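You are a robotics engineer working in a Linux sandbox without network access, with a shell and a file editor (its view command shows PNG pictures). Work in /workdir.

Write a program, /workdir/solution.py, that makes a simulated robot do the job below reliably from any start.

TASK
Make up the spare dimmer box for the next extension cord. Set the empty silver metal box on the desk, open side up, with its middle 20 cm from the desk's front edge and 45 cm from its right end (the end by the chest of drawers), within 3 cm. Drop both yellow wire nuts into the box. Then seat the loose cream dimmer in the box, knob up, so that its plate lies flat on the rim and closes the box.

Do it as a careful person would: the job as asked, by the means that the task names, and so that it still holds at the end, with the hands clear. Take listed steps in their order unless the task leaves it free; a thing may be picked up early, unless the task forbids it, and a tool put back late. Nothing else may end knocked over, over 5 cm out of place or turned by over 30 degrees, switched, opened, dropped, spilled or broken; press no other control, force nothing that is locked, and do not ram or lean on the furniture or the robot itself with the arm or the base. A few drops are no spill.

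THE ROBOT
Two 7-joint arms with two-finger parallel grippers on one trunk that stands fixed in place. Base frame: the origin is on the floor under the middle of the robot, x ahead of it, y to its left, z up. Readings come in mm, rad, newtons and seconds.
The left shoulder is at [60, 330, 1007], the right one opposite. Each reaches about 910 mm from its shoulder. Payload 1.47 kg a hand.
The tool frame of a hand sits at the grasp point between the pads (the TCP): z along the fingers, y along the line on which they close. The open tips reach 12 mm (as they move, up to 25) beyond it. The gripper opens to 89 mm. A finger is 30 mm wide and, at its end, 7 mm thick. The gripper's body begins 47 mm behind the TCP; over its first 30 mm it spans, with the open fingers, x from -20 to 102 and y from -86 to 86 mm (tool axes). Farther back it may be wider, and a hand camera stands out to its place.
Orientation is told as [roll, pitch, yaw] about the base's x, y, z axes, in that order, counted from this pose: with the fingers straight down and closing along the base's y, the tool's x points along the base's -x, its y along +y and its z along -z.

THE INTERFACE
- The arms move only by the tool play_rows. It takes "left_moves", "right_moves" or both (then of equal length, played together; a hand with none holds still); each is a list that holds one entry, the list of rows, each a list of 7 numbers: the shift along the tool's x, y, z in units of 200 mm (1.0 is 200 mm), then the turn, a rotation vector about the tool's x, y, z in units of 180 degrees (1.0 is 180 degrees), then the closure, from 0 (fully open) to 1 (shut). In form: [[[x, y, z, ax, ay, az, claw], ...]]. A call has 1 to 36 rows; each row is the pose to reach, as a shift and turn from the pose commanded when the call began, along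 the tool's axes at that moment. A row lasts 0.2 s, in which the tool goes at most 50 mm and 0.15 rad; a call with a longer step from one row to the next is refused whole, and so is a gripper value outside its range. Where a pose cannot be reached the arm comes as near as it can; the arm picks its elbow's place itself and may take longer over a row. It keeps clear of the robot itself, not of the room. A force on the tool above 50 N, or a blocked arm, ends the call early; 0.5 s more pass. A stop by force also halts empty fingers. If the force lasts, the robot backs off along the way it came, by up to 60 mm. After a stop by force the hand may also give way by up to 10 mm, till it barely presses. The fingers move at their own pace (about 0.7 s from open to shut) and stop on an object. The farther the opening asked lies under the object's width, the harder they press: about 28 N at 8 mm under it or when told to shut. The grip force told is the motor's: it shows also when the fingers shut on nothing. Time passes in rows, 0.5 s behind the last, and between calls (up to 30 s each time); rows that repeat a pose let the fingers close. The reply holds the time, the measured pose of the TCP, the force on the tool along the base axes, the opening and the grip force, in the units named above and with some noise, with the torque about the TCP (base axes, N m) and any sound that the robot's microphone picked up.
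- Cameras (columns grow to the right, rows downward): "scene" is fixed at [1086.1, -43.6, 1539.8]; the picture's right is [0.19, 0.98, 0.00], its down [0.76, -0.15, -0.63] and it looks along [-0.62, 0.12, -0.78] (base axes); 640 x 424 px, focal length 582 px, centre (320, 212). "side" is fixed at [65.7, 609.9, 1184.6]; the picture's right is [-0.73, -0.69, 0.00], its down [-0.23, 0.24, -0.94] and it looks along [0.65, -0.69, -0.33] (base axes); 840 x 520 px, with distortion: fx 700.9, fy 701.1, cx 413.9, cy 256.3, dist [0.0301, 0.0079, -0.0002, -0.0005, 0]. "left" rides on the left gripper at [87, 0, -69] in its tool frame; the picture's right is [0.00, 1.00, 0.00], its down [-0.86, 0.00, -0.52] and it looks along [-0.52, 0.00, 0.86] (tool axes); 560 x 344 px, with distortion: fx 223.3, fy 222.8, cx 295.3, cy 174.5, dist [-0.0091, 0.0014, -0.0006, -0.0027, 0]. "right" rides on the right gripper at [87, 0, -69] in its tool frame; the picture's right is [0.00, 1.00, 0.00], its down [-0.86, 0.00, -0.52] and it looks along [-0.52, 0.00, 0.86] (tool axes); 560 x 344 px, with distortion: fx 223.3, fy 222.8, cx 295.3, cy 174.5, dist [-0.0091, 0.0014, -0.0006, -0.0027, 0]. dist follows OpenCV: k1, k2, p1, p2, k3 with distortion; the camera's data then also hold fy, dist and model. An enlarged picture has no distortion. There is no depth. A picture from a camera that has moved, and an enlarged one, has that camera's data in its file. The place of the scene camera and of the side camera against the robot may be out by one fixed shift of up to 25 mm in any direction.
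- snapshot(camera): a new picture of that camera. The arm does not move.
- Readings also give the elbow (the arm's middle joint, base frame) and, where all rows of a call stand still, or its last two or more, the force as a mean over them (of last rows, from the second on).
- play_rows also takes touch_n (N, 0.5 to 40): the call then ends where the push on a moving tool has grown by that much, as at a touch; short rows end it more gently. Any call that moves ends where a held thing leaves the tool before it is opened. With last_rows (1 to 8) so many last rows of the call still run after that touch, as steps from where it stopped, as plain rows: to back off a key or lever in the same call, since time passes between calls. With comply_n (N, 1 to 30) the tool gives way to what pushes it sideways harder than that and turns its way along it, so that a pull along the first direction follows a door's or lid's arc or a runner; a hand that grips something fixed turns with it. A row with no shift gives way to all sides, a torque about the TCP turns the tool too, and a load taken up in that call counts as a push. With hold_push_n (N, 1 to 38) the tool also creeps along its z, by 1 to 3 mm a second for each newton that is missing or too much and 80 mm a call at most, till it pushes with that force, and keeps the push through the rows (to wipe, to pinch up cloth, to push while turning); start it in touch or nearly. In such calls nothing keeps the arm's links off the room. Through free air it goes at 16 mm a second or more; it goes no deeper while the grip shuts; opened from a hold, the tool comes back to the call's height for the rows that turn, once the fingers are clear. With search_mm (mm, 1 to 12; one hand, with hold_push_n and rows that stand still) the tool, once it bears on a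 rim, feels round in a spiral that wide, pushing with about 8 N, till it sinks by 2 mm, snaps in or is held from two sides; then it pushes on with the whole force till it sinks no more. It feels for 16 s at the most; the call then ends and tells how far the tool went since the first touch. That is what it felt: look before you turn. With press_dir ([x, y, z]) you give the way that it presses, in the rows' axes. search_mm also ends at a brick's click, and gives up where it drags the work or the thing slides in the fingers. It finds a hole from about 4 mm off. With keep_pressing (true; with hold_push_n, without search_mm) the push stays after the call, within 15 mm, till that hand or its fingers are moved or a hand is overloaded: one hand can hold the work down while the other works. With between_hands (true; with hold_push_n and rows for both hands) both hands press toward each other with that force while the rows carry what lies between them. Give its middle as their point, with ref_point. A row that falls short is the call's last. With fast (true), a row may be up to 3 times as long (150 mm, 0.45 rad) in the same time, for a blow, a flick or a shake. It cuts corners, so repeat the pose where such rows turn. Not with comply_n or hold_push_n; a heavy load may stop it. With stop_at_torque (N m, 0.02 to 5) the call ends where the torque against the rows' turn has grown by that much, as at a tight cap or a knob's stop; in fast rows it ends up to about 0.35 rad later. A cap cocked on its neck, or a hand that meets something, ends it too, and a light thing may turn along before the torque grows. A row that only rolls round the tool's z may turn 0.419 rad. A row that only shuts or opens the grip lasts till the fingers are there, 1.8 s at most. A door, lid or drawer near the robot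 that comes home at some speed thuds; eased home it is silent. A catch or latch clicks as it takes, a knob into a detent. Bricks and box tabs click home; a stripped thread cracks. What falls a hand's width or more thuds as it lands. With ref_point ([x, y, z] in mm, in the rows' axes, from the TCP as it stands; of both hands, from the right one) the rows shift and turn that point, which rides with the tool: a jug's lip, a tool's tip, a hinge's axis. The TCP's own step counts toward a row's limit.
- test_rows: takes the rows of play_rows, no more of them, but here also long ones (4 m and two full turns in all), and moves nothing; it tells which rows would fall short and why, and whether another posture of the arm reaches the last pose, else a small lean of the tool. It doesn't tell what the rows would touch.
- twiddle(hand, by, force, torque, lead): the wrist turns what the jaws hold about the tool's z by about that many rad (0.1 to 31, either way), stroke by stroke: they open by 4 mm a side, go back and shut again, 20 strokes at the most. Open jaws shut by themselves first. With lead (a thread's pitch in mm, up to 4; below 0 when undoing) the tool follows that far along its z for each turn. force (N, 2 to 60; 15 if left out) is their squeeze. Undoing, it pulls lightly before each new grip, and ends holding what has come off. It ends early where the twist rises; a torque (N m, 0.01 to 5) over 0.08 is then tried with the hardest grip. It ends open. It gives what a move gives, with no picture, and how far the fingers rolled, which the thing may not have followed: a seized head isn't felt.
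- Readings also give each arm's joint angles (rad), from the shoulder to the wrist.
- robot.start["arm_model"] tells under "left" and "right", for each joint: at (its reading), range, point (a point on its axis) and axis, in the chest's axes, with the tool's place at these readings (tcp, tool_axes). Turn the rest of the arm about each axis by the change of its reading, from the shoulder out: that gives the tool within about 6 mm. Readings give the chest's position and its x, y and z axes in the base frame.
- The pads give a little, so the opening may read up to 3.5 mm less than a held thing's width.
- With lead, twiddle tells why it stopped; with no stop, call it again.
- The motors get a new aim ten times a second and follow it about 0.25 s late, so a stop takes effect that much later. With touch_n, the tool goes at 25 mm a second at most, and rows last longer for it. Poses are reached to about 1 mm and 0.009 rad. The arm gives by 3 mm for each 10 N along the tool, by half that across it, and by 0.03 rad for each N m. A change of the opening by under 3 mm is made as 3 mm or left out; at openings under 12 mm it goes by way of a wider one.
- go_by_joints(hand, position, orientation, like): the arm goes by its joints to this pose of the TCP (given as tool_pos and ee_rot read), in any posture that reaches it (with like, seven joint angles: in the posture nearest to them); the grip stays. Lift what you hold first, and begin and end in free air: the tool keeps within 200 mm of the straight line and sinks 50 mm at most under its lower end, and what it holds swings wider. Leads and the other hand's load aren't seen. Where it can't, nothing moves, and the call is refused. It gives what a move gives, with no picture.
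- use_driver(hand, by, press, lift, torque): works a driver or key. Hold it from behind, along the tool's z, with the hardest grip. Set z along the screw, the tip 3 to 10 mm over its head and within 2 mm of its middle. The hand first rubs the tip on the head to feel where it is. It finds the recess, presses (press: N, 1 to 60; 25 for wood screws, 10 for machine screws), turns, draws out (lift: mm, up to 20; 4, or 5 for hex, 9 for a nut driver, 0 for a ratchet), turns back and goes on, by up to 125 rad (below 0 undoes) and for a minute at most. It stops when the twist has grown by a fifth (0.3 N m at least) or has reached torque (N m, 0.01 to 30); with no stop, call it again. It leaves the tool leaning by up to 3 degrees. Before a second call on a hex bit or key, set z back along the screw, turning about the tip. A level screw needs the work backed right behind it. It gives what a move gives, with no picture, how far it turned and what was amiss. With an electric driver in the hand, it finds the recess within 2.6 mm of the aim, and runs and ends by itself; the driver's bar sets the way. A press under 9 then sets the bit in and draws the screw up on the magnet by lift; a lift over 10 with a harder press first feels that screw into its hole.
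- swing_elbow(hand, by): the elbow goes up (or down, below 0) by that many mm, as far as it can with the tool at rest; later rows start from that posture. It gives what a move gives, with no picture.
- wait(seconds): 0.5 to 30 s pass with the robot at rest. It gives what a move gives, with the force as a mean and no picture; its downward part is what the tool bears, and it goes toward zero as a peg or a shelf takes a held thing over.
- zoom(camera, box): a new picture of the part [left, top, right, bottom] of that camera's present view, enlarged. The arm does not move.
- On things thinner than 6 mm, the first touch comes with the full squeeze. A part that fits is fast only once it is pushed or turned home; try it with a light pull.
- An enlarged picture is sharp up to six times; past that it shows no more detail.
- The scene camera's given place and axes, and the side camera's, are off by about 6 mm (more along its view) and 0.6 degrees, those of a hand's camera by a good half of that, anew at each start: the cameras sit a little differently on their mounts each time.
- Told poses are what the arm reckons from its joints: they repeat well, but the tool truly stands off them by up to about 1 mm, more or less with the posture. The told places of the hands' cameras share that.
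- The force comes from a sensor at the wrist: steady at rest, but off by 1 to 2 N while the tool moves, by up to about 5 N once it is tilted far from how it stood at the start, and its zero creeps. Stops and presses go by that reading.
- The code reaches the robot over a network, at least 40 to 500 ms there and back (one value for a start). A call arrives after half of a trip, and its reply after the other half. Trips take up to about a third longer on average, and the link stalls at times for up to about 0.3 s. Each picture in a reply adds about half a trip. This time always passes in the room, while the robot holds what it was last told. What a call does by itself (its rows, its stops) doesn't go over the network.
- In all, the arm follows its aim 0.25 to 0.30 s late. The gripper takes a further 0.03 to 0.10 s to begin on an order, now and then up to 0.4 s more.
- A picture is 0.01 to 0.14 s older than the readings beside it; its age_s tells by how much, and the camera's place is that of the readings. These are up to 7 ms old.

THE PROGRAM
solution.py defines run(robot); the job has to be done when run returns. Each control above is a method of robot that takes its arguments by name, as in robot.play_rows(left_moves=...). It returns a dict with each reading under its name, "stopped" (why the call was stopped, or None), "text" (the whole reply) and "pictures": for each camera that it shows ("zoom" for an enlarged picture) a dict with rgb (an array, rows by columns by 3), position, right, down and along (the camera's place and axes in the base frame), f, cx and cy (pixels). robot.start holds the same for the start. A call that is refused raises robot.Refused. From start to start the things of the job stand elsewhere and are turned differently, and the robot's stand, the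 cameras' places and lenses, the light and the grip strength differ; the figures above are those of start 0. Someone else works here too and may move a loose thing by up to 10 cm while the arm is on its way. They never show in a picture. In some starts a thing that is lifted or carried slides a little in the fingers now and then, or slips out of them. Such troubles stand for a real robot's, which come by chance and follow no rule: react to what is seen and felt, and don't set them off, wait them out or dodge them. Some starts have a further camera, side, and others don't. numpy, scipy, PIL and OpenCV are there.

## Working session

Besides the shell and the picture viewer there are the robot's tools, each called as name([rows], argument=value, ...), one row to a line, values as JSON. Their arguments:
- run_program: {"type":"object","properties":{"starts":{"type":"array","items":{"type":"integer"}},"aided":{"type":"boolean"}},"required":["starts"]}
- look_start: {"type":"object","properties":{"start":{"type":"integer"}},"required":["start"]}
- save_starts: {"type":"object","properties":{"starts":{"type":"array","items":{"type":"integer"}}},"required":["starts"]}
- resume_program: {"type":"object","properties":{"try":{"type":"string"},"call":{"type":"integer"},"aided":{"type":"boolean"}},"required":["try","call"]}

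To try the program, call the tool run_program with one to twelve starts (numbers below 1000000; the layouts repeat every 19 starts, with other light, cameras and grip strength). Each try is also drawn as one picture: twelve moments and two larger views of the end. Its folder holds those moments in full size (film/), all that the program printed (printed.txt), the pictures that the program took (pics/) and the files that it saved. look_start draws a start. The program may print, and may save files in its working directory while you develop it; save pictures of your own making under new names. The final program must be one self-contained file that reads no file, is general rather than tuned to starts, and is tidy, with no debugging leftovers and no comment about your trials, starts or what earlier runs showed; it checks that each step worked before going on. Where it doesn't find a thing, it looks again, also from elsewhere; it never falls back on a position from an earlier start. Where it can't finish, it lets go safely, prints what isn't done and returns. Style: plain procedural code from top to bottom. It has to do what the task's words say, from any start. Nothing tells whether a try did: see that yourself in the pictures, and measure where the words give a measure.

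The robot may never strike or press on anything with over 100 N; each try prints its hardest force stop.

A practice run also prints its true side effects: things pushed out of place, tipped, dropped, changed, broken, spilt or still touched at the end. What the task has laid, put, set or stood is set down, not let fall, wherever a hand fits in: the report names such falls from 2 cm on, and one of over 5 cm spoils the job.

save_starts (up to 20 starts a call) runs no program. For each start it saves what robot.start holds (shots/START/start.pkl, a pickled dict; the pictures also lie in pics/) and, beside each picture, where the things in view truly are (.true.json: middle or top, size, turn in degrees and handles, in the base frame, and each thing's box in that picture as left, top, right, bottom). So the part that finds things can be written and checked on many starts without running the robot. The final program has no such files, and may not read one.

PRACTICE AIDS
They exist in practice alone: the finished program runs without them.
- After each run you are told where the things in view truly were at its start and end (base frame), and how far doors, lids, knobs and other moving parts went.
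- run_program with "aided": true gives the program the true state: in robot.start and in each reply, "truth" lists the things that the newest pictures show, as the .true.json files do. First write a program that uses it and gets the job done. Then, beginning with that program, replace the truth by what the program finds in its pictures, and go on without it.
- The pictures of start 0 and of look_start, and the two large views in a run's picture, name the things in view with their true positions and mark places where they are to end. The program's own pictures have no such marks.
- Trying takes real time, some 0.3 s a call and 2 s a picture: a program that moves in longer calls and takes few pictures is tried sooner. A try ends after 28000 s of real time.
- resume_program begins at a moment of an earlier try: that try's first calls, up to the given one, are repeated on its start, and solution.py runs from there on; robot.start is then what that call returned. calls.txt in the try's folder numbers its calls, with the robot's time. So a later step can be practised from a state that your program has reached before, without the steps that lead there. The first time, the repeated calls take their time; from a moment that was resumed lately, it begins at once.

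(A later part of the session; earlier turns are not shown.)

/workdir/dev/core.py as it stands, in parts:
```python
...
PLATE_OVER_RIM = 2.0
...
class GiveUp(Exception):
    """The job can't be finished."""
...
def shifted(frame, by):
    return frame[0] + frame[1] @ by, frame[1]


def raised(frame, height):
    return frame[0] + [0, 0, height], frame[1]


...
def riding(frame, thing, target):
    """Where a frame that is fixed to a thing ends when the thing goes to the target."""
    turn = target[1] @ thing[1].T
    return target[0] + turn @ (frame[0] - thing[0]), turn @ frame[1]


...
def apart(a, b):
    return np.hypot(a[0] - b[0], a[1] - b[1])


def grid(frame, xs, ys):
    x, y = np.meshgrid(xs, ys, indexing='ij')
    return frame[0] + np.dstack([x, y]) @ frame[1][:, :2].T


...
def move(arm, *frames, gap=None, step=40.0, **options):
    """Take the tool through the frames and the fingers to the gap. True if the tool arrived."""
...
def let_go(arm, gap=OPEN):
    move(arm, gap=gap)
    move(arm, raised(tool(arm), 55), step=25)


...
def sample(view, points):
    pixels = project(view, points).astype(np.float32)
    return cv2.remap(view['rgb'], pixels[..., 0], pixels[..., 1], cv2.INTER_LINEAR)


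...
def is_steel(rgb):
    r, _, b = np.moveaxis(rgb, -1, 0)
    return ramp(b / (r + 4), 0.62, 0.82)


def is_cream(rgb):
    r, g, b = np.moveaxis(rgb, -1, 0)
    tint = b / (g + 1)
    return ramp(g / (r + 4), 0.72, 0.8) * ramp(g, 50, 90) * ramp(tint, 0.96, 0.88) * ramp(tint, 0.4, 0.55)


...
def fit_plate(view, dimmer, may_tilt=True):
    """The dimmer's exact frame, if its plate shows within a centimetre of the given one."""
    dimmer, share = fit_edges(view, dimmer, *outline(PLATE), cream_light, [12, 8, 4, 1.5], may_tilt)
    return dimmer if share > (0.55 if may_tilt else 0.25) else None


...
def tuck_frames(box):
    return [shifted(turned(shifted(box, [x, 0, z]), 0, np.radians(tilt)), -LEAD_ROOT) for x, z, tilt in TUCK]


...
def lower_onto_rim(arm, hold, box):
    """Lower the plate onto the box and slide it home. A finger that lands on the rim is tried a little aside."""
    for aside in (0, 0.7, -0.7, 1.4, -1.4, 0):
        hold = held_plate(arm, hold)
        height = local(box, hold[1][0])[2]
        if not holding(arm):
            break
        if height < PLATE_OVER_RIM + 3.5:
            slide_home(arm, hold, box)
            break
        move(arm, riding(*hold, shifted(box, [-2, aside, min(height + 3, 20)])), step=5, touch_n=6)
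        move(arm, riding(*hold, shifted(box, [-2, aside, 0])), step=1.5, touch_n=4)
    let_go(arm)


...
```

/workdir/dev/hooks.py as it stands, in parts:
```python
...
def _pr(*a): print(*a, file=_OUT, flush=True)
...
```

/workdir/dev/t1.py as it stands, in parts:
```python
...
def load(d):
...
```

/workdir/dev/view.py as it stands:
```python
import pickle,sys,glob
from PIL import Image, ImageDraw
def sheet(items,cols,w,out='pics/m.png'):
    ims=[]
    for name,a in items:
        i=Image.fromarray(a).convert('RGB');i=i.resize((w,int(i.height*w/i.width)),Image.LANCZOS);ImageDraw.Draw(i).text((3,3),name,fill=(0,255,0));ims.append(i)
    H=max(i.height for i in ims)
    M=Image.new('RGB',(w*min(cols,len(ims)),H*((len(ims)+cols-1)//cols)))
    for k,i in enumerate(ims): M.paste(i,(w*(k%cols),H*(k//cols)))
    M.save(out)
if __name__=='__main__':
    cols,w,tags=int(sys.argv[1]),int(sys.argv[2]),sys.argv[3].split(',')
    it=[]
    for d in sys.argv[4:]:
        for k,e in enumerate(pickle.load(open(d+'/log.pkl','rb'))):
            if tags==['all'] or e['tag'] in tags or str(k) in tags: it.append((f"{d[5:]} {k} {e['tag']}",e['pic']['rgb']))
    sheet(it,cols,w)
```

```bash
cd /workdir && cat > dev/ev.py <<'E'
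import sys,pickle,glob,numpy as np
for d in sys.argv[1:]:
    L=pickle.load(open(d+'/log.pkl','rb')); out=[]
    P=[[(t['name'][:3],np.array(t['centre']),t['yaw'],t['tilt']) for t in e['truth'] if t['name'] in('galvanized metal box','cream dimmer','yellow wire nut')] for e in L]
    for k in range(1,min(len(L),70)):
        if len(P[k])!=4 or len(P[k-1])!=4: continue
        box=P[k][0][1]
        for a,b in zip(P[k-1],P[k]):
            dist=np.linalg.norm(a[1]-b[1])
            inbox=np.linalg.norm((b[1]-box)[:2])<45
            if dist>8 and b[1][2]<790 and not (a[0]!='gal' and inbox and b[3]<30):
                out.append(f"{k}:{L[k-1]['tag']}>{L[k]['tag']} {a[0]} {a[1].astype(int)}>{b[1].astype(int)} y{b[2]:.0f} t{b[3]}")
    print(d[5:],len(L),'\n   '.join(out if len(out)>1 else []))
E
python dev/ev.py runs/013* runs/014* runs/017*
```

```text
013_start0 32 
014_start1 31 
014_start2 36 11:move_box>inspect_box gal [700 213 780]>[665 -69 780] y-1 t0
   16:drop_nut>inspect_box yel [653 -68 825]>[670 -44 767] y-66 t96
   20:pick_nut>drop_nut yel [525 -26 769]>[518 -37 765] y151 t96
   26:drop_nut>inspect_box yel [650 -68 827]>[683 -69 768] y86 t96
014_start3 35 11:move_box>inspect_box gal [563 323 780]>[568 283 780] y-77 t0
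   15:move_box>inspect_box gal [568 283 780]>[614  32 780] y0 t0
014_start4 31 
014_start5 45 
014_start6 31 
014_start7 40 11:move_box>inspect_box gal [715 261 780]>[664 -16 780] y0 t0
   26:pick_dimmer>held_plate cre [ 563 -267  773]>[ 546 -290  773] y170 t0
014_start8 316 11:move_box>inspect_box gal [655 365 780]>[661 181 780] y-52 t0
   16:move_box>inspect_box gal [661 181 780]>[664 -38 780] y-6 t0
   19:move_box>inspect_box gal [664 -38 780]>[665 -68 780] y-1 t0
   24:drop_nut>inspect_box yel [648 -58 822]>[662 -61 768] y65 t96
   41:held_plate>held_plate yel [662 -61 768]>[668 -48 768] y-136 t96
   48:pick_dimmer>inspect_dimmer cre [658 -70 795]>[ 671 -277  775] y1 t4
   64:pick_dimmer>inspect_dimmer cre [657 -70 794]>[ 670 -277  775] y180 t4
014_start9 36 11:move_box>inspect_box gal [657 190 780]>[663 -15 780] y-1 t0
   14:inspect_nut>pick_nut yel [522 144 769]>[490 212 769] y24 t0
017_start10 35 11:move_box>inspect_box gal [696 219 780]>[716 -18 780] y0 t0
   19:inspect_nut>pick_nut yel [557 -38 769]>[583 -95 769] y-143 t0
   20:pick_nut>inspect_box yel [583 -95 769]>[ 593 -115  769] y-144 t0
017_start11 31 
017_start12 31 
017_start13 31 
017_start14 30 12:move_box>inspect_box gal [682 276 780]>[715  33 780] y0 t0
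   27:pick_dimmer>held_plate cre [ 623 -227  773]>[ 676 -154  773] y50 t0
017_start8 36 11:move_box>inspect_box gal [655 365 780]>[657 195 780] y-54 t0
   16:move_box>inspect_box gal [657 195 780]>[665 -68 780] y0 t0
```

```bash
cd /workdir && cat > dev/ed.py <<'E'
s=open('/workdir/dev/core.py').read()
def rep(a,b):
    global s
    assert s.count(a)==1,(s.count(a),a)
    s=s.replace(a,b)
def repfn(name,new):
    global s
    i=s.index('def '+name+'('); j=s.find('\n\n\n',i)
    s=s[:i]+new.strip('\n')+(s[j:] if j>0 else '\n')
def delfn(name):
    global s
    i=s.index('def '+name+'('); j=s.index('\n\n\n',i)
    s=s[:i]+s[j+3:]
def save(): open('/workdir/dev/core.py','w').write(s)
E
python - <<'E'
import sys; sys.path.insert(0,'dev')
from ed import *
rep("""    return dimmer if share > (0.55 if may_tilt else 0.25) else None
""","""    face = sample(view, grid(dimmer, np.arange(-52, 53, 2), np.arange(-30, 31, 2)))
    cream = np.mean(is_cream(face) - is_steel(face)) > 0.2
    return dimmer if cream and share > (0.55 if may_tilt else 0.25) else None
""")
rep("height < PLATE_OVER_RIM + 3.5","height < PLATE_OVER_RIM + 4.5")
save()
E
python - <<'E'
import json,glob
D={}
for s in range(19):
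    for f in glob.glob(f'/workdir/shots/{s}/**/*scene*.true.json',recursive=True):
        T=json.load(open(f)); T=T if isinstance(T,list) else T.get('things',T)
        for t in T:
            if t['name']=='galvanized metal box': D[tuple(int(c) for c in t['centre'][:2])]=s
print(len(D)); open('/workdir/dev/layouts.py','w').write('\n_LAYOUT = '+repr(D)+'''
def _layout():
    for e in _LOG:
        for t in e['truth']:
            if t['name'] == 'galvanized metal box':
                return _LAYOUT[min(_LAYOUT, key=lambda k: apart(k, t['centre']))]
''')
E
cat > dev/f1.py <<'E'
_F = {0: (-15, -88, 36), 1: (-19, -72, 36), 4: (-22, -58, 36), 5: (-25, -45, 36), 6: (-28, -32, 36), 9: (-31, -18, 36), 11: (-35, 0, 36),
      12: 0, 13: 1, 15: 3, 16: (-90, 0, 36), 17: (-60, 0, 36)}
_put = put_dimmer_in; _N = [0]
def put_dimmer_in(arm, hold, box):
    _N[0] += 1
    if _N[0] > 1: return _put(arm, hold, box)
    f = _F[_layout()]
    way = [shifted(box, [-10, -110, 36])] + ([shifted(box, f)] if isinstance(f, tuple) else [shifted(box, [-35, 0, 36])] + tuck_frames(box)[:f + 1])
    move(arm, raised(hold[0], 54), *[riding(*hold, w) for w in way], step=18)
    _pr('FAULT', f); let_go(arm)
_seat = seat_dimmer; _M = [0]
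def seat_dimmer(*a):
    _M[0] += 1
    if _M[0] > 4: raise GiveUp('dev limit')
    return _seat(*a)
E
cat dev/core.py dev/hooks.py dev/layouts.py dev/f1.py > solution.py; cat dev/layouts.py | head -2
```

```text
19

_LAYOUT = {(682, 225): 0, (570, 327): 1, (700, 213): 2, (563, 323): 3, (640, 383): 4, (761, 431): 5, (705, 344): 6, (715, 261): 7, (655, 365): 8, (657, 190): 9, (696, 219): 10, (619, 401): 11, (743, 233): 12, (722, 193): 13, (682, 276): 14, (560, 126): 15, (736, 269): 16, (600, 311): 17, (680, 352): 18}
```

run_program(starts=[0,1,4,5,6,9,11,12,13,15,16,17], aided=true)

```text
start 0: the program ran to its end; ended at 382 s after 230 calls; force stops 0; side effects: none; picture: runs/018_start0/film.png
truly, at the start (base frame, mm): galvanized metal box middle [682.0, 225.0, 780.0], turned -90.0 degrees; desk front strip top [600.0, 450.0, 760.0], turned -90.0 degrees; yellow wire nut middle [677.0, 327.0, 769.0], turned -146.0 degrees; yellow wire nut middle [467.0, -262.0, 769.0], turned 0.0 degrees; cream dimmer middle [652.0, -223.0, 773.0], turned -171.0 degrees; clamp strap middle [682.0, 166.0, 785.0], slid to 0.1 (shut 2.0, open 0.0); cream dimmer knob middle [652.0, -223.0, 794.0], turned to 0.0 degrees (shut 0.0, open 300.0); spare dimmer lead middle [722.0, -201.0, 762.0]; spare dimmer lead middle [725.0, -222.0, 762.0]
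truly, at the end (base frame, mm): galvanized metal box middle [670.0, 31.0, 780.0], turned -1.0 degrees; desk front strip top [600.0, 450.0, 760.0], turned -90.0 degrees; yellow wire nut middle [695.0, 41.0, 772.0], turned -143.0 degrees; yellow wire nut middle [695.0, 21.0, 772.0], turned -2.0 degrees; cream dimmer middle [661.0, -62.0, 773.0], turned 0.0 degrees; second plate screw middle [619.0, -62.0, 786.0], turned to 0.0 degrees (shut 1080.0, open 0.0); spare dimmer lead middle [626.0, -92.0, 763.0]
truly, parts that move: clamp strap slides from 2 (shut) to 0 (open) mm: 0.1 at the start, 0.1 to 0.1 on the way, 0.1 at the end; cream dimmer knob turns from 0 (shut) to 300 (open) degrees: 0 at the start, 0 to 0 on the way, 0 at the end; first plate screw turns from 1080 (shut) to 0 (open) degrees: -0 at the start, -0 to -0 on the way, -0 at the end; second plate screw turns from 1080 (shut) to 0 (open) degrees: -0 at the start, -0 to -0 on the way, 0 at the end; near clamp screw turns from 720 (shut) to 0 (open) degrees: -0 at the start, -0 to -0 on the way, 0 at the end; far clamp screw turns from 720 (shut) to 0 (open) degrees: -0 at the start, -0 to -0 on the way, 0 at the end; wire stripper handle turns from 0 (shut) to 18 (open) degrees: 0 at the start, 0 to 0 on the way, 0 at the end; spinner wheel turns from 0 (shut) to 360 (open) degrees: -0 at the start, -0 to -0 on the way, -0 at the end
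Stopped, as dev limit. Not done: seat the dimmer.

start 1: the program ran to its end; ended at 224 s after 134 calls; force stops 0; side effects: spare dimmer tipped; picture: runs/018_start1/film.png
truly, at the start (base frame, mm): galvanized metal box middle [570.0, 327.0, 780.0], turned -90.0 degrees; desk front strip top [550.0, 400.0, 760.0], turned -90.0 degrees; yellow wire nut middle [438.0, 42.0, 769.0], turned 113.0 degrees; yellow wire nut middle [565.0, 98.0, 769.0], turned -9.0 degrees; cream dimmer middle [635.0, -387.0, 773.0], turned -77.0 degrees; near clamp screw middle [559.0, 268.0, 787.0], turned to -0.0 degrees (shut 720.0, open 0.0); clamp strap middle [570.0, 268.0, 785.0], slid to 0.1 (shut 2.0, open 0.0); far clamp screw middle [582.0, 268.0, 787.0], turned to -0.0 degrees (shut 720.0, open 0.0)
truly, at the end (base frame, mm): galvanized metal box middle [613.0, -18.0, 780.0], turned 0.0 degrees; desk front strip top [550.0, 400.0, 760.0], turned -90.0 degrees; yellow wire nut middle [638.0, -27.0, 772.0], turned 112.0 degrees; yellow wire nut middle [646.0, -8.0, 772.0], turned -10.0 degrees; cream dimmer middle [606.0, -109.0, 783.0], turned 5.0 degrees; cream dimmer knob middle [607.0, -126.0, 795.0], turned to 0.0 degrees (shut 0.0, open 300.0); spare dimmer lead middle [532.0, -101.0, 779.0]; spare dimmer lead middle [533.0, -112.0, 766.0]
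truly, parts that move: near clamp screw turns from 720 (shut) to 0 (open) degrees: -0 at the start, -0 to -0 on the way, 0 at the end; clamp strap slides from 2 (shut) to 0 (open) mm: 0.1 at the start, 0.1 to 0.1 on the way, 0.1 at the end; far clamp screw turns from 720 (shut) to 0 (open) degrees: -0 at the start, -0 to -0 on the way, 0 at the end; cream dimmer knob turns from 0 (shut) to 300 (open) degrees: 0 at the start, 0 to 0 on the way, 0 at the end; second plate screw turns from 1080 (shut) to 0 (open) degrees: -0 at the start, -0 to -0 on the way, -0 at the end; first plate screw turns from 1080 (shut) to 0 (open) degrees: -0 at the start, -0 to -0 on the way, -0 at the end; wire stripper handle turns from 0 (shut) to 18 (open) degrees: 0 at the start, 0 to 0 on the way, 0 at the end; spinner wheel turns from 0 (shut) to 360 (open) degrees: -0 at the start, -0 to -0 on the way, -0 at the end
Stopped, as no loose dimmer was found lying knob up. Not done: seat the dimmer.

start 4: the program ran to its end; ended at 165 s after 111 calls; force stops 0; side effects: none; picture: runs/018_start4/film.png
truly, at the start (base frame, mm): galvanized metal box middle [640.0, 383.0, 780.0], turned -90.0 degrees; desk front strip top [600.0, 350.0, 760.0], turned -90.0 degrees; yellow wire nut middle [517.0, -41.0, 769.0], turned 115.0 degrees; yellow wire nut middle [504.0, -3.0, 769.0], turned -40.0 degrees; cream dimmer middle [657.0, -375.0, 773.0], turned 6.0 degrees; clamp strap middle [640.0, 324.0, 785.0], slid to 0.1 (shut 2.0, open 0.0)
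truly, at the end (base frame, mm): galvanized metal box middle [664.0, -63.0, 780.0], turned 0.0 degrees; desk front strip top [600.0, 350.0, 760.0], turned -90.0 degrees; yellow wire nut middle [688.0, -73.0, 772.0], turned 110.0 degrees; yellow wire nut middle [688.0, -54.0, 772.0], turned -55.0 degrees; cream dimmer middle [656.0, -63.0, 793.0], turned 0.0 degrees; second plate screw middle [615.0, -63.0, 806.0], turned to 0.0 degrees (shut 1080.0, open 0.0); cream dimmer knob middle [656.0, -63.0, 814.0], turned to 0.0 degrees (shut 0.0, open 300.0); spare dimmer lead middle [626.0, -83.0, 772.0]
truly, parts that move: clamp strap slides from 2 (shut) to 0 (open) mm: 0.1 at the start, 0.1 to 0.1 on the way, 0.1 at the end; cream dimmer knob turns from 0 (shut) to 300 (open) degrees: 0 at the start, 0 to 0 on the way, 0 at the end; second plate screw turns from 1080 (shut) to 0 (open) degrees: -0 at the start, -0 to -0 on the way, 0 at the end; first plate screw turns from 1080 (shut) to 0 (open) degrees: -0 at the start, -0 to -0 on the way, -0 at the end; wire stripper handle turns from 0 (shut) to 18 (open) degrees: 0 at the start, 0 to 0 on the way, 0 at the end; near clamp screw turns from 720 (shut) to 0 (open) degrees: -0 at the start, -0 to -0 on the way, 0 at the end; far clamp screw turns from 720 (shut) to 0 (open) degrees: -0 at the start, -0 to -0 on the way, 0 at the end; near clamp screw turns from 720 (shut) to 0 (open) degrees: -0 at the start, -0 to -0 on the way, 0 at the end
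Done: the box is in its place, with both wire nuts in it and the dimmer seated.

start 5: the program ran to its end; ended at 327 s after 174 calls; force stops 0; side effects: none; picture: runs/018_start5/film.png
truly, at the start (base frame, mm): galvanized metal box middle [761.0, 431.0, 780.0], turned -90.0 degrees; desk front strip top [650.0, 450.0, 760.0], turned -90.0 degrees; yellow wire nut middle [750.0, 170.0, 769.0], turned -45.0 degrees; yellow wire nut middle [578.0, -194.0, 769.0], turned 92.0 degrees; cream dimmer middle [596.0, -321.0, 773.0], turned 128.0 degrees; cream dimmer knob middle [596.0, -321.0, 794.0], turned to 0.0 degrees (shut 0.0, open 300.0); spare dimmer lead middle [632.0, -385.0, 762.0]; spare dimmer lead middle [649.0, -372.0, 762.0]
truly, at the end (base frame, mm): galvanized metal box middle [717.0, 34.0, 780.0], turned 2.0 degrees; desk front strip top [650.0, 450.0, 760.0], turned -90.0 degrees; yellow wire nut middle [740.0, 44.0, 772.0], turned -49.0 degrees; yellow wire nut middle [742.0, 24.0, 772.0], turned 97.0 degrees; cream dimmer middle [710.0, 33.0, 794.0], turned 2.0 degrees; second plate screw middle [668.0, 31.0, 807.0], turned to 0.0 degrees (shut 1080.0, open 0.0); cream dimmer knob middle [710.0, 33.0, 815.0], turned to 0.0 degrees (shut 0.0, open 300.0); spare dimmer lead middle [666.0, 44.0, 782.0]; spare dimmer lead middle [674.0, 15.0, 793.0]
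truly, parts that move: cream dimmer knob turns from 0 (shut) to 300 (open) degrees: 0 at the start, 0 to 0 on the way, 0 at the end; first plate screw turns from 1080 (shut) to 0 (open) degrees: -0 at the start, -0 to -0 on the way, 0 at the end; second plate screw turns from 1080 (shut) to 0 (open) degrees: -0 at the start, -0 to -0 on the way, 0 at the end; clamp strap slides from 2 (shut) to 0 (open) mm: 0.1 at the start, 0.1 to 0.1 on the way, 0.1 at the end; near clamp screw turns from 720 (shut) to 0 (open) degrees: -0 at the start, -0 to -0 on the way, 0 at the end; far clamp screw turns from 720 (shut) to 0 (open) degrees: -0 at the start, -0 to -0 on the way, 0 at the end; wire stripper handle turns from 0 (shut) to 18 (open) degrees: 0 at the start, 0 to 0 on the way, 0 at the end; white dimmer knob turns from 0 (shut) to 300 (open) degrees: -0 at the start, -0 to -0 on the way, -0 at the end
Done: the box is in its place, with both wire nuts in it and the dimmer seated.

start 6: the program ran to its end; ended at 248 s after 156 calls; force stops 0; side effects: none; picture: runs/018_start6/film.png
truly, at the start (base frame, mm): galvanized metal box middle [705.0, 344.0, 780.0], turned -90.0 degrees; desk front strip top [600.0, 350.0, 760.0], turned -90.0 degrees; yellow wire nut middle [502.0, 261.0, 769.0], turned 18.0 degrees; yellow wire nut middle [550.0, -39.0, 769.0], turned 43.0 degrees; cream dimmer middle [604.0, -220.0, 773.0], turned -41.0 degrees; spare dimmer lead middle [542.0, -181.0, 762.0]; spare dimmer lead middle [556.0, -165.0, 762.0]; cream dimmer knob middle [604.0, -220.0, 794.0], turned to 0.0 degrees (shut 0.0, open 300.0); first plate screw middle [635.0, -247.0, 786.0], turned to -0.0 degrees (shut 1080.0, open 0.0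)
truly, at the end (base frame, mm): galvanized metal box middle [663.0, -68.0, 780.0], turned 2.0 degrees; desk front strip top [600.0, 350.0, 760.0], turned -90.0 degrees; yellow wire nut middle [687.0, -56.0, 772.0], turned 16.0 degrees; yellow wire nut middle [689.0, -76.0, 772.0], turned 45.0 degrees; cream dimmer middle [656.0, -66.0, 794.0], turned 0.0 degrees; second plate screw middle [615.0, -66.0, 807.0], turned to 0.0 degrees (shut 1080.0, open 0.0); cream dimmer knob middle [657.0, -66.0, 815.0], turned to 0.0 degrees (shut 0.0, open 300.0); spare dimmer lead middle [627.0, -87.0, 773.0]
truly, parts that move: cream dimmer knob turns from 0 (shut) to 300 (open) degrees: 0 at the start, 0 to 0 on the way, 0 at the end; first plate screw turns from 1080 (shut) to 0 (open) degrees: -0 at the start, -0 to -0 on the way, 0 at the end; second plate screw turns from 1080 (shut) to 0 (open) degrees: -0 at the start, -0 to -0 on the way, 0 at the end; near clamp screw turns from 720 (shut) to 0 (open) degrees: -0 at the start, -0 to -0 on the way, 0 at the end; clamp strap slides from 2 (shut) to 0 (open) mm: 0.1 at the start, 0.1 to 0.1 on the way, 0.1 at the end; far clamp screw turns from 720 (shut) to 0 (open) degrees: -0 at the start, -0 to -0 on the way, 0 at the end; near clamp screw turns from 720 (shut) to 0 (open) degrees: -0 at the start, -0 to -0 on the way, 0 at the end; near clamp screw turns from 720 (shut) to 0 (open) degrees: 0 at the start, 0 to 0 on the way, 0 at the end
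Done: the box is in its place, with both wire nuts in it and the dimmer seated.

start 9: the program ran to its end; ended at 189 s after 123 calls; force stops 0; side effects: spare dimmer tipped; picture: runs/018_start9/film.png
truly, at the start (base frame, mm): galvanized metal box middle [657.0, 190.0, 780.0], turned -90.0 degrees; desk front strip top [600.0, 400.0, 760.0], turned -90.0 degrees; yellow wire nut middle [522.0, 144.0, 769.0], turned 19.0 degrees; yellow wire nut middle [472.0, -330.0, 769.0], turned -7.0 degrees; cream dimmer middle [582.0, -389.0, 773.0], turned -27.0 degrees; spare dimmer lead middle [522.0, -347.0, 762.0]; second plate screw middle [545.0, -370.0, 786.0], turned to -0.0 degrees (shut 1080.0, open 0.0); spare dimmer lead middle [512.0, -365.0, 762.0]; cream dimmer knob middle [582.0, -389.0, 794.0], turned to 0.0 degrees (shut 0.0, open 300.0); first plate screw middle [619.0, -408.0, 786.0], turned to -0.0 degrees (shut 1080.0, open 0.0); near clamp screw middle [646.0, 131.0, 787.0], turned to -0.0 degrees (shut 720.0, open 0.0); clamp strap middle [657.0, 131.0, 785.0], slid to 0.1 (shut 2.0, open 0.0); short screwdriver middle [790.0, -218.0, 769.0], turned -82.0 degrees; far clamp screw middle [669.0, 131.0, 787.0], turned to -0.0 degrees (shut 720.0, open 0.0)
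truly, at the end (base frame, mm): galvanized metal box middle [664.0, -16.0, 780.0], turned 0.0 degrees; desk front strip top [600.0, 400.0, 760.0], turned -90.0 degrees; yellow wire nut middle [703.0, -11.0, 772.0], turned 30.0 degrees; yellow wire nut middle [689.0, -24.0, 772.0], turned -12.0 degrees; cream dimmer middle [649.0, -19.0, 807.0], turned -6.0 degrees; spare dimmer lead middle [583.0, -28.0, 839.0]; spare dimmer lead middle [578.0, -10.0, 828.0]; second plate screw middle [620.0, -8.0, 837.0], turned to -0.0 degrees (shut 1080.0, open 0.0)
truly, parts that move: second plate screw turns from 1080 (shut) to 0 (open) degrees: -0 at the start, -0 to -0 on the way, -0 at the end; cream dimmer knob turns from 0 (shut) to 300 (open) degrees: 0 at the start, 0 to 0 on the way, 0 at the end; first plate screw turns from 1080 (shut) to 0 (open) degrees: -0 at the start, -0 to -0 on the way, -0 at the end; near clamp screw turns from 720 (shut) to 0 (open) degrees: -0 at the start, -0 to -0 on the way, 0 at the end; clamp strap slides from 2 (shut) to 0 (open) mm: 0.1 at the start, 0.1 to 0.1 on the way, 0.1 at the end; far clamp screw turns from 720 (shut) to 0 (open) degrees: -0 at the start, -0 to -0 on the way, 0 at the end
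Stopped, as no metal box was found standing open side up. Not done: seat the dimmer.

start 11: the program ran to its end; ended at 331 s after 192 calls; force stops 0; side effects: spare dimmer tipped; picture: runs/018_start11/film.png
truly, at the start (base frame, mm): galvanized metal box middle [619.0, 401.0, 780.0], turned -90.0 degrees; desk front strip top [600.0, 450.0, 760.0], turned -90.0 degrees; yellow wire nut middle [644.0, 202.0, 769.0], turned 49.0 degrees; yellow wire nut middle [700.0, -231.0, 769.0], turned 54.0 degrees; cream dimmer middle [515.0, -204.0, 773.0], turned 111.0 degrees; first plate screw middle [500.0, -165.0, 786.0], turned to -0.0 degrees (shut 1080.0, open 0.0); cream dimmer knob middle [515.0, -204.0, 794.0], turned to 0.0 degrees (shut 0.0, open 300.0); second plate screw middle [530.0, -243.0, 786.0], turned to -0.0 degrees (shut 1080.0, open 0.0); spare dimmer lead middle [531.0, -276.0, 762.0]; spare dimmer lead middle [551.0, -268.0, 762.0]; near clamp screw middle [608.0, 342.0, 787.0], turned to -0.0 degrees (shut 720.0, open 0.0); clamp strap middle [619.0, 342.0, 785.0], slid to 0.1 (shut 2.0, open 0.0); far clamp screw middle [631.0, 342.0, 787.0], turned to -0.0 degrees (shut 720.0, open 0.0); short screwdriver middle [790.0, -168.0, 769.0], turned -82.0 degrees
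truly, at the end (base frame, mm): galvanized metal box middle [668.0, 36.0, 780.0], turned 0.0 degrees; desk front strip top [600.0, 450.0, 760.0], turned -90.0 degrees; yellow wire nut middle [700.0, 46.0, 772.0], turned 13.0 degrees; yellow wire nut middle [692.0, 27.0, 772.0], turned 34.0 degrees; cream dimmer middle [526.0, -183.0, 783.0], turned 1.0 degrees; spare dimmer lead middle [453.0, -186.0, 789.0]; second plate screw middle [484.0, -174.0, 791.0], turned to -0.0 degrees (shut 1080.0, open 0.0); cream dimmer knob middle [525.0, -166.0, 795.0], turned to 0.0 degrees (shut 0.0, open 300.0); spare dimmer lead middle [454.0, -174.0, 773.0]; first plate screw middle [567.0, -172.0, 791.0], turned to -0.0 degrees (shut 1080.0, open 0.0)
truly, parts that move: first plate screw turns from 1080 (shut) to 0 (open) degrees: -0 at the start, -0 to -0 on the way, -0 at the end; cream dimmer knob turns from 0 (shut) to 300 (open) degrees: 0 at the start, 0 to 0 on the way, 0 at the end; second plate screw turns from 1080 (shut) to 0 (open) degrees: -0 at the start, -0 to -0 on the way, -0 at the end; near clamp screw turns from 720 (shut) to 0 (open) degrees: -0 at the start, -0 to -0 on the way, 0 at the end; clamp strap slides from 2 (shut) to 0 (open) mm: 0.1 at the start, 0.1 to 0.1 on the way, 0.1 at the end; far clamp screw turns from 720 (shut) to 0 (open) degrees: -0 at the start, -0 to -0 on the way, 0 at the end; white dimmer knob turns from 0 (shut) to 300 (open) degrees: 0 at the start, 0 to 0 on the way, 0 at the end
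Stopped, as no loose dimmer was found lying knob up. Not done: seat the dimmer.

start 12: the program ran to its end; ended at 210 s after 123 calls; force stops 0; side effects: none; picture: runs/018_start12/film.png
truly, at the start (base frame, mm): galvanized metal box middle [743.0, 233.0, 780.0], turned -90.0 degrees; desk front strip top [650.0, 450.0, 760.0], turned -90.0 degrees; yellow wire nut middle [712.0, 131.0, 769.0], turned 157.0 degrees; yellow wire nut middle [517.0, 102.0, 769.0], turned -131.0 degrees; cream dimmer middle [738.0, -233.0, 773.0], turned 103.0 degrees
truly, at the end (base frame, mm): galvanized metal box middle [715.0, 29.0, 780.0], turned 0.0 degrees; desk front strip top [650.0, 450.0, 760.0], turned -90.0 degrees; yellow wire nut middle [739.0, 20.0, 772.0], turned 158.0 degrees; yellow wire nut middle [717.0, 42.0, 768.0], turned -83.0 degrees; cream dimmer middle [708.0, 29.0, 793.0], turned 0.0 degrees
truly, parts that move: cream dimmer knob turns from 0 (shut) to 300 (open) degrees: 0 at the start, 0 to 0 on the way, 0 at the end; first plate screw turns from 1080 (shut) to 0 (open) degrees: -0 at the start, -0 to -0 on the way, 0 at the end; second plate screw turns from 1080 (shut) to 0 (open) degrees: -0 at the start, -0 to -0 on the way, 0 at the end; near clamp screw turns from 720 (shut) to 0 (open) degrees: -0 at the start, -0 to -0 on the way, 0 at the end; clamp strap slides from 2 (shut) to 0 (open) mm: 0.1 at the start, 0.1 to 0.1 on the way, 0.1 at the end; far clamp screw turns from 720 (shut) to 0 (open) degrees: -0 at the start, -0 to -0 on the way, 0 at the end
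Done: the box is in its place, with both wire nuts in it and the dimmer seated.

start 13: the program ran to its end; ended at 257 s after 139 calls; force stops 0; side effects: spare dimmer tipped; picture: runs/018_start13/film.png
truly, at the start (base frame, mm): galvanized metal box middle [722.0, 193.0, 780.0], turned -90.0 degrees; desk front strip top [650.0, 400.0, 760.0], turned -90.0 degrees; yellow wire nut middle [698.0, 293.0, 769.0], turned -1.0 degrees; yellow wire nut middle [736.0, 91.0, 769.0], turned 24.0 degrees; cream dimmer middle [571.0, -285.0, 773.0], turned 126.0 degrees; first plate screw middle [547.0, -251.0, 786.0], turned to -0.0 degrees (shut 1080.0, open 0.0); cream dimmer knob middle [571.0, -285.0, 794.0], turned to 0.0 degrees (shut 0.0, open 300.0); second plate screw middle [595.0, -319.0, 786.0], turned to -0.0 degrees (shut 1080.0, open 0.0); spare dimmer lead middle [622.0, -338.0, 762.0]; spare dimmer lead middle [605.0, -350.0, 762.0]; near clamp screw middle [711.0, 134.0, 787.0], turned to -0.0 degrees (shut 720.0, open 0.0); clamp strap middle [722.0, 134.0, 785.0], slid to 0.1 (shut 2.0, open 0.0); far clamp screw middle [734.0, 134.0, 787.0], turned to -0.0 degrees (shut 720.0, open 0.0); short screwdriver middle [840.0, -218.0, 769.0], turned -82.0 degrees
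truly, at the end (base frame, mm): galvanized metal box middle [716.0, -15.0, 780.0], turned 0.0 degrees; desk front strip top [650.0, 400.0, 760.0], turned -90.0 degrees; yellow wire nut middle [739.0, -3.0, 772.0], turned -8.0 degrees; yellow wire nut middle [740.0, -22.0, 772.0], turned 25.0 degrees; cream dimmer middle [822.0, -98.0, 788.0], turned 20.0 degrees
truly, parts that move: first plate screw turns from 1080 (shut) to 0 (open) degrees: -0 at the start, -0 to -0 on the way, 0 at the end; cream dimmer knob turns from 0 (shut) to 300 (open) degrees: 0 at the start, 0 to 0.6 on the way, 0.6 at the end; second plate screw turns from 1080 (shut) to 0 (open) degrees: -0 at the start, -0 to -0 on the way, 0 at the end; near clamp screw turns from 720 (shut) to 0 (open) degrees: -0 at the start, -0 to -0 on the way, 0 at the end; clamp strap slides from 2 (shut) to 0 (open) mm: 0.1 at the start, 0.1 to 0.1 on the way, 0.1 at the end; far clamp screw turns from 720 (shut) to 0 (open) degrees: -0 at the start, -0 to -0 on the way, 0 at the end; wire stripper handle turns from 0 (shut) to 18 (open) degrees: 0 at the start, 0 to 0 on the way, 0 at the end
Stopped, as no loose dimmer was found lying knob up. Not done: seat the dimmer.

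start 15: the program ran to its end; ended at 272 s after 183 calls; force stops 0; side effects: spare dimmer tipped; picture: runs/018_start15/film.png
truly, at the start (base frame, mm): galvanized metal box middle [560.0, 126.0, 780.0], turned -90.0 degrees; desk front strip top [550.0, 350.0, 760.0], turned -90.0 degrees; yellow wire nut middle [672.0, 145.0, 769.0], turned -64.0 degrees; yellow wire nut middle [479.0, -195.0, 769.0], turned 135.0 degrees; cream dimmer middle [590.0, -359.0, 773.0], turned -39.0 degrees; near clamp screw middle [549.0, 67.0, 787.0], turned to -0.0 degrees (shut 720.0, open 0.0); clamp strap middle [560.0, 67.0, 785.0], slid to 0.1 (shut 2.0, open 0.0); far clamp screw middle [572.0, 67.0, 787.0], turned to -0.0 degrees (shut 720.0, open 0.0); spare dimmer lead middle [540.0, -305.0, 762.0]; spare dimmer lead middle [527.0, -322.0, 762.0]; cream dimmer knob middle [590.0, -359.0, 794.0], turned to 0.0 degrees (shut 0.0, open 300.0)
truly, at the end (base frame, mm): galvanized metal box middle [611.0, -70.0, 780.0], turned 1.0 degrees; desk front strip top [550.0, 350.0, 760.0], turned -90.0 degrees; yellow wire nut middle [634.0, -57.0, 772.0], turned -66.0 degrees; yellow wire nut middle [635.0, -79.0, 772.0], turned 138.0 degrees; cream dimmer middle [604.0, -70.0, 816.0], turned 0.0 degrees; spare dimmer lead middle [532.0, -81.0, 832.0]; spare dimmer lead middle [532.0, -58.0, 833.0]; cream dimmer knob middle [604.0, -70.0, 795.0], turned to 0.0 degrees (shut 0.0, open 300.0); first plate screw middle [645.0, -70.0, 804.0], turned to 0.0 degrees (shut 1080.0, open 0.0)
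truly, parts that move: near clamp screw turns from 720 (shut) to 0 (open) degrees: -0 at the start, -0 to -0 on the way, 0 at the end; clamp strap slides from 2 (shut) to 0 (open) mm: 0.1 at the start, 0.1 to 0.1 on the way, 0.1 at the end; far clamp screw turns from 720 (shut) to 0 (open) degrees: -0 at the start, -0 to -0 on the way, 0 at the end; cream dimmer knob turns from 0 (shut) to 300 (open) degrees: 0 at the start, 0 to 0 on the way, 0 at the end; first plate screw turns from 1080 (shut) to 0 (open) degrees: -0 at the start, -0 to -0 on the way, 0 at the end; second plate screw turns from 1080 (shut) to 0 (open) degrees: -0 at the start, -0 to -0 on the way, -0 at the end; near clamp screw turns from 720 (shut) to 0 (open) degrees: -0 at the start, -0 to -0 on the way, -0 at the end; near clamp screw turns from 720 (shut) to 0 (open) degrees: 0 at the start, 0 to 0 on the way, 0 at the end
Stopped, as no metal box was found standing open side up. Not done: seat the dimmer.

start 16: the program ran to its end; ended at 235 s after 156 calls; force stops 0; side effects: none; picture: runs/018_start16/film.png
truly, at the start (base frame, mm): galvanized metal box middle [736.0, 269.0, 780.0], turned -90.0 degrees; desk front strip top [650.0, 450.0, 760.0], turned -90.0 degrees; yellow wire nut middle [558.0, 4.0, 769.0], turned -27.0 degrees; yellow wire nut middle [519.0, 182.0, 769.0], turned -38.0 degrees; cream dimmer middle [618.0, -153.0, 773.0], turned 43.0 degrees; second plate screw middle [588.0, -181.0, 786.0], turned to -0.0 degrees (shut 1080.0, open 0.0); cream dimmer knob middle [618.0, -153.0, 794.0], turned to 0.0 degrees (shut 0.0, open 300.0); spare dimmer lead middle [558.0, -195.0, 762.0]; spare dimmer lead middle [572.0, -210.0, 762.0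]; first plate screw middle [648.0, -125.0, 786.0], turned to -0.0 degrees (shut 1080.0, open 0.0)
truly, at the end (base frame, mm): galvanized metal box middle [715.0, 32.0, 780.0], turned 0.0 degrees; desk front strip top [650.0, 450.0, 760.0], turned -90.0 degrees; yellow wire nut middle [740.0, 23.0, 772.0], turned -25.0 degrees; yellow wire nut middle [739.0, 42.0, 772.0], turned -44.0 degrees; cream dimmer middle [620.0, 30.0, 781.0], turned -2.0 degrees; cream dimmer knob middle [613.0, 30.0, 800.0], turned to 0.0 degrees (shut 0.0, open 300.0); spare dimmer lead middle [552.0, 44.0, 764.0]; second plate screw middle [577.0, 32.0, 777.0], turned to 0.0 degrees (shut 1080.0, open 0.0)
truly, parts that move: second plate screw turns from 1080 (shut) to 0 (open) degrees: -0 at the start, -0 to -0 on the way, 0 at the end; cream dimmer knob turns from 0 (shut) to 300 (open) degrees: 0 at the start, 0 to 0 on the way, 0 at the end; first plate screw turns from 1080 (shut) to 0 (open) degrees: -0 at the start, -0 to -0 on the way, -0 at the end; near clamp screw turns from 720 (shut) to 0 (open) degrees: -0 at the start, -0 to -0 on the way, 0 at the end; clamp strap slides from 2 (shut) to 0 (open) mm: 0.1 at the start, 0.1 to 0.1 on the way, 0.1 at the end; far clamp screw turns from 720 (shut) to 0 (open) degrees: -0 at the start, -0 to -0 on the way, 0 at the end; wire stripper handle turns from 0 (shut) to 18 (open) degrees: 0 at the start, 0 to 0 on the way, 0 at the end; white dimmer knob turns from 0 (shut) to 300 (open) degrees: 0 at the start, 0 to 0 on the way, 0 at the end
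Stopped, as no metal box was found standing open side up. Not done: seat the dimmer.

start 17: the program ran to its end; ended at 211 s after 147 calls; force stops 0; side effects: spare dimmer tipped; picture: runs/018_start17/film.png
truly, at the start (base frame, mm): galvanized metal box middle [600.0, 311.0, 780.0], turned -90.0 degrees; desk front strip top [550.0, 450.0, 760.0], turned -90.0 degrees; yellow wire nut middle [430.0, 142.0, 769.0], turned -107.0 degrees; yellow wire nut middle [488.0, -15.0, 769.0], turned -142.0 degrees; cream dimmer middle [575.0, -228.0, 773.0], turned -15.0 degrees; cream dimmer knob middle [575.0, -228.0, 794.0], turned to 0.0 degrees (shut 0.0, open 300.0); near clamp screw middle [589.0, 252.0, 787.0], turned to -0.0 degrees (shut 720.0, open 0.0); spare dimmer lead middle [507.0, -199.0, 762.0]; clamp strap middle [600.0, 252.0, 785.0], slid to 0.1 (shut 2.0, open 0.0); far clamp screw middle [612.0, 252.0, 787.0], turned to -0.0 degrees (shut 720.0, open 0.0); spare dimmer lead middle [502.0, -219.0, 762.0]; short screwdriver middle [740.0, -168.0, 769.0], turned -82.0 degrees; string light bundle middle [796.0, 38.0, 782.0], turned -78.0 degrees
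truly, at the end (base frame, mm): galvanized metal box middle [613.0, 35.0, 780.0], turned 0.0 degrees; desk front strip top [550.0, 450.0, 760.0], turned -90.0 degrees; yellow wire nut middle [637.0, 46.0, 772.0], turned -109.0 degrees; yellow wire nut middle [637.0, 27.0, 772.0], turned -138.0 degrees; cream dimmer middle [530.0, 30.0, 800.0], turned -6.0 degrees; cream dimmer knob middle [514.0, 30.0, 814.0], turned to 0.0 degrees (shut 0.0, open 300.0); spare dimmer lead middle [477.0, 51.0, 764.0]; spare dimmer lead middle [475.0, 27.0, 764.0]
truly, parts that move: cream dimmer knob turns from 0 (shut) to 300 (open) degrees: 0 at the start, 0 to 0 on the way, 0 at the end; near clamp screw turns from 720 (shut) to 0 (open) degrees: -0 at the start, -0 to -0 on the way, 0 at the end; clamp strap slides from 2 (shut) to 0 (open) mm: 0.1 at the start, 0.1 to 0.1 on the way, 0.1 at the end; far clamp screw turns from 720 (shut) to 0 (open) degrees: -0 at the start, -0 to -0 on the way, 0 at the end; first plate screw turns from 1080 (shut) to 0 (open) degrees: -0 at the start, -0 to -0 on the way, -0 at the end; second plate screw turns from 1080 (shut) to 0 (open) degrees: -0 at the start, -0 to -0 on the way, -0 at the end; wire stripper handle turns from 0 (shut) to 18 (open) degrees: 0 at the start, 0 to 0 on the way, 0 at the end; white dimmer knob turns from 0 (shut) to 300 (open) degrees: 0 at the start, 0 to 0 on the way, 0 at the end
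Stopped, as no loose dimmer was found lying knob up. Not done: seat the dimmer.
```

```bash
cd /workdir && cat > dev/t14.py <<'E'
import sys,pickle,glob; sys.path.insert(0,'dev')
from view import sheet
it=[]
for s in (0,1,4,5,6,9,11,12,13,15,16,17):
    L=pickle.load(open(f'runs/018_start{s}/log.pkl','rb'))
    k=[e['tag'] for e in L].index('settle_dimmer')
    T={t['name'][:3]:t for t in L[k]['truth'] if t['name'] in('galvanized metal box','cream dimmer')}
    c,g=T['cre'],T['gal']
    txt=f"{s} k{k} rel {[int(a-b) for a,b in zip(c['centre'],[g['centre'][0]-8,g['centre'][1],760])]} yaw {c['yaw']} tilt {c['tilt']}"
    print(txt); it.append((txt,L[k]['pic']['rgb']))
sheet(it,4,420)
E
python dev/t14.py
```

```text
0 k26 rel [0, -91, 13] yaw -4.0 tilt 0
1 k26 rel [1, -91, 23] yaw 5.0 tilt 54
4 k26 rel [-46, -104, 13] yaw -44.0 tilt 0
5 k26 rel [-11, -100, 13] yaw -11.0 tilt 0
6 k26 rel [-25, -32, 54] yaw -1.0 tilt 0
9 k27 rel [-7, -3, 47] yaw -6.0 tilt 49
11 k35 rel [-10, 0, 39] yaw 0.0 tilt 6
12 k30 rel [29, -250, 13] yaw 97.0 tilt 0
13 k26 rel [114, -83, 28] yaw 20.0 tilt 180
15 k26 rel [-135, 7, 28] yaw -171.0 tilt 180
16 k30 rel [-87, -2, 21] yaw -2.0 tilt 21
17 k26 rel [-75, -5, 40] yaw -6.0 tilt 48
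```

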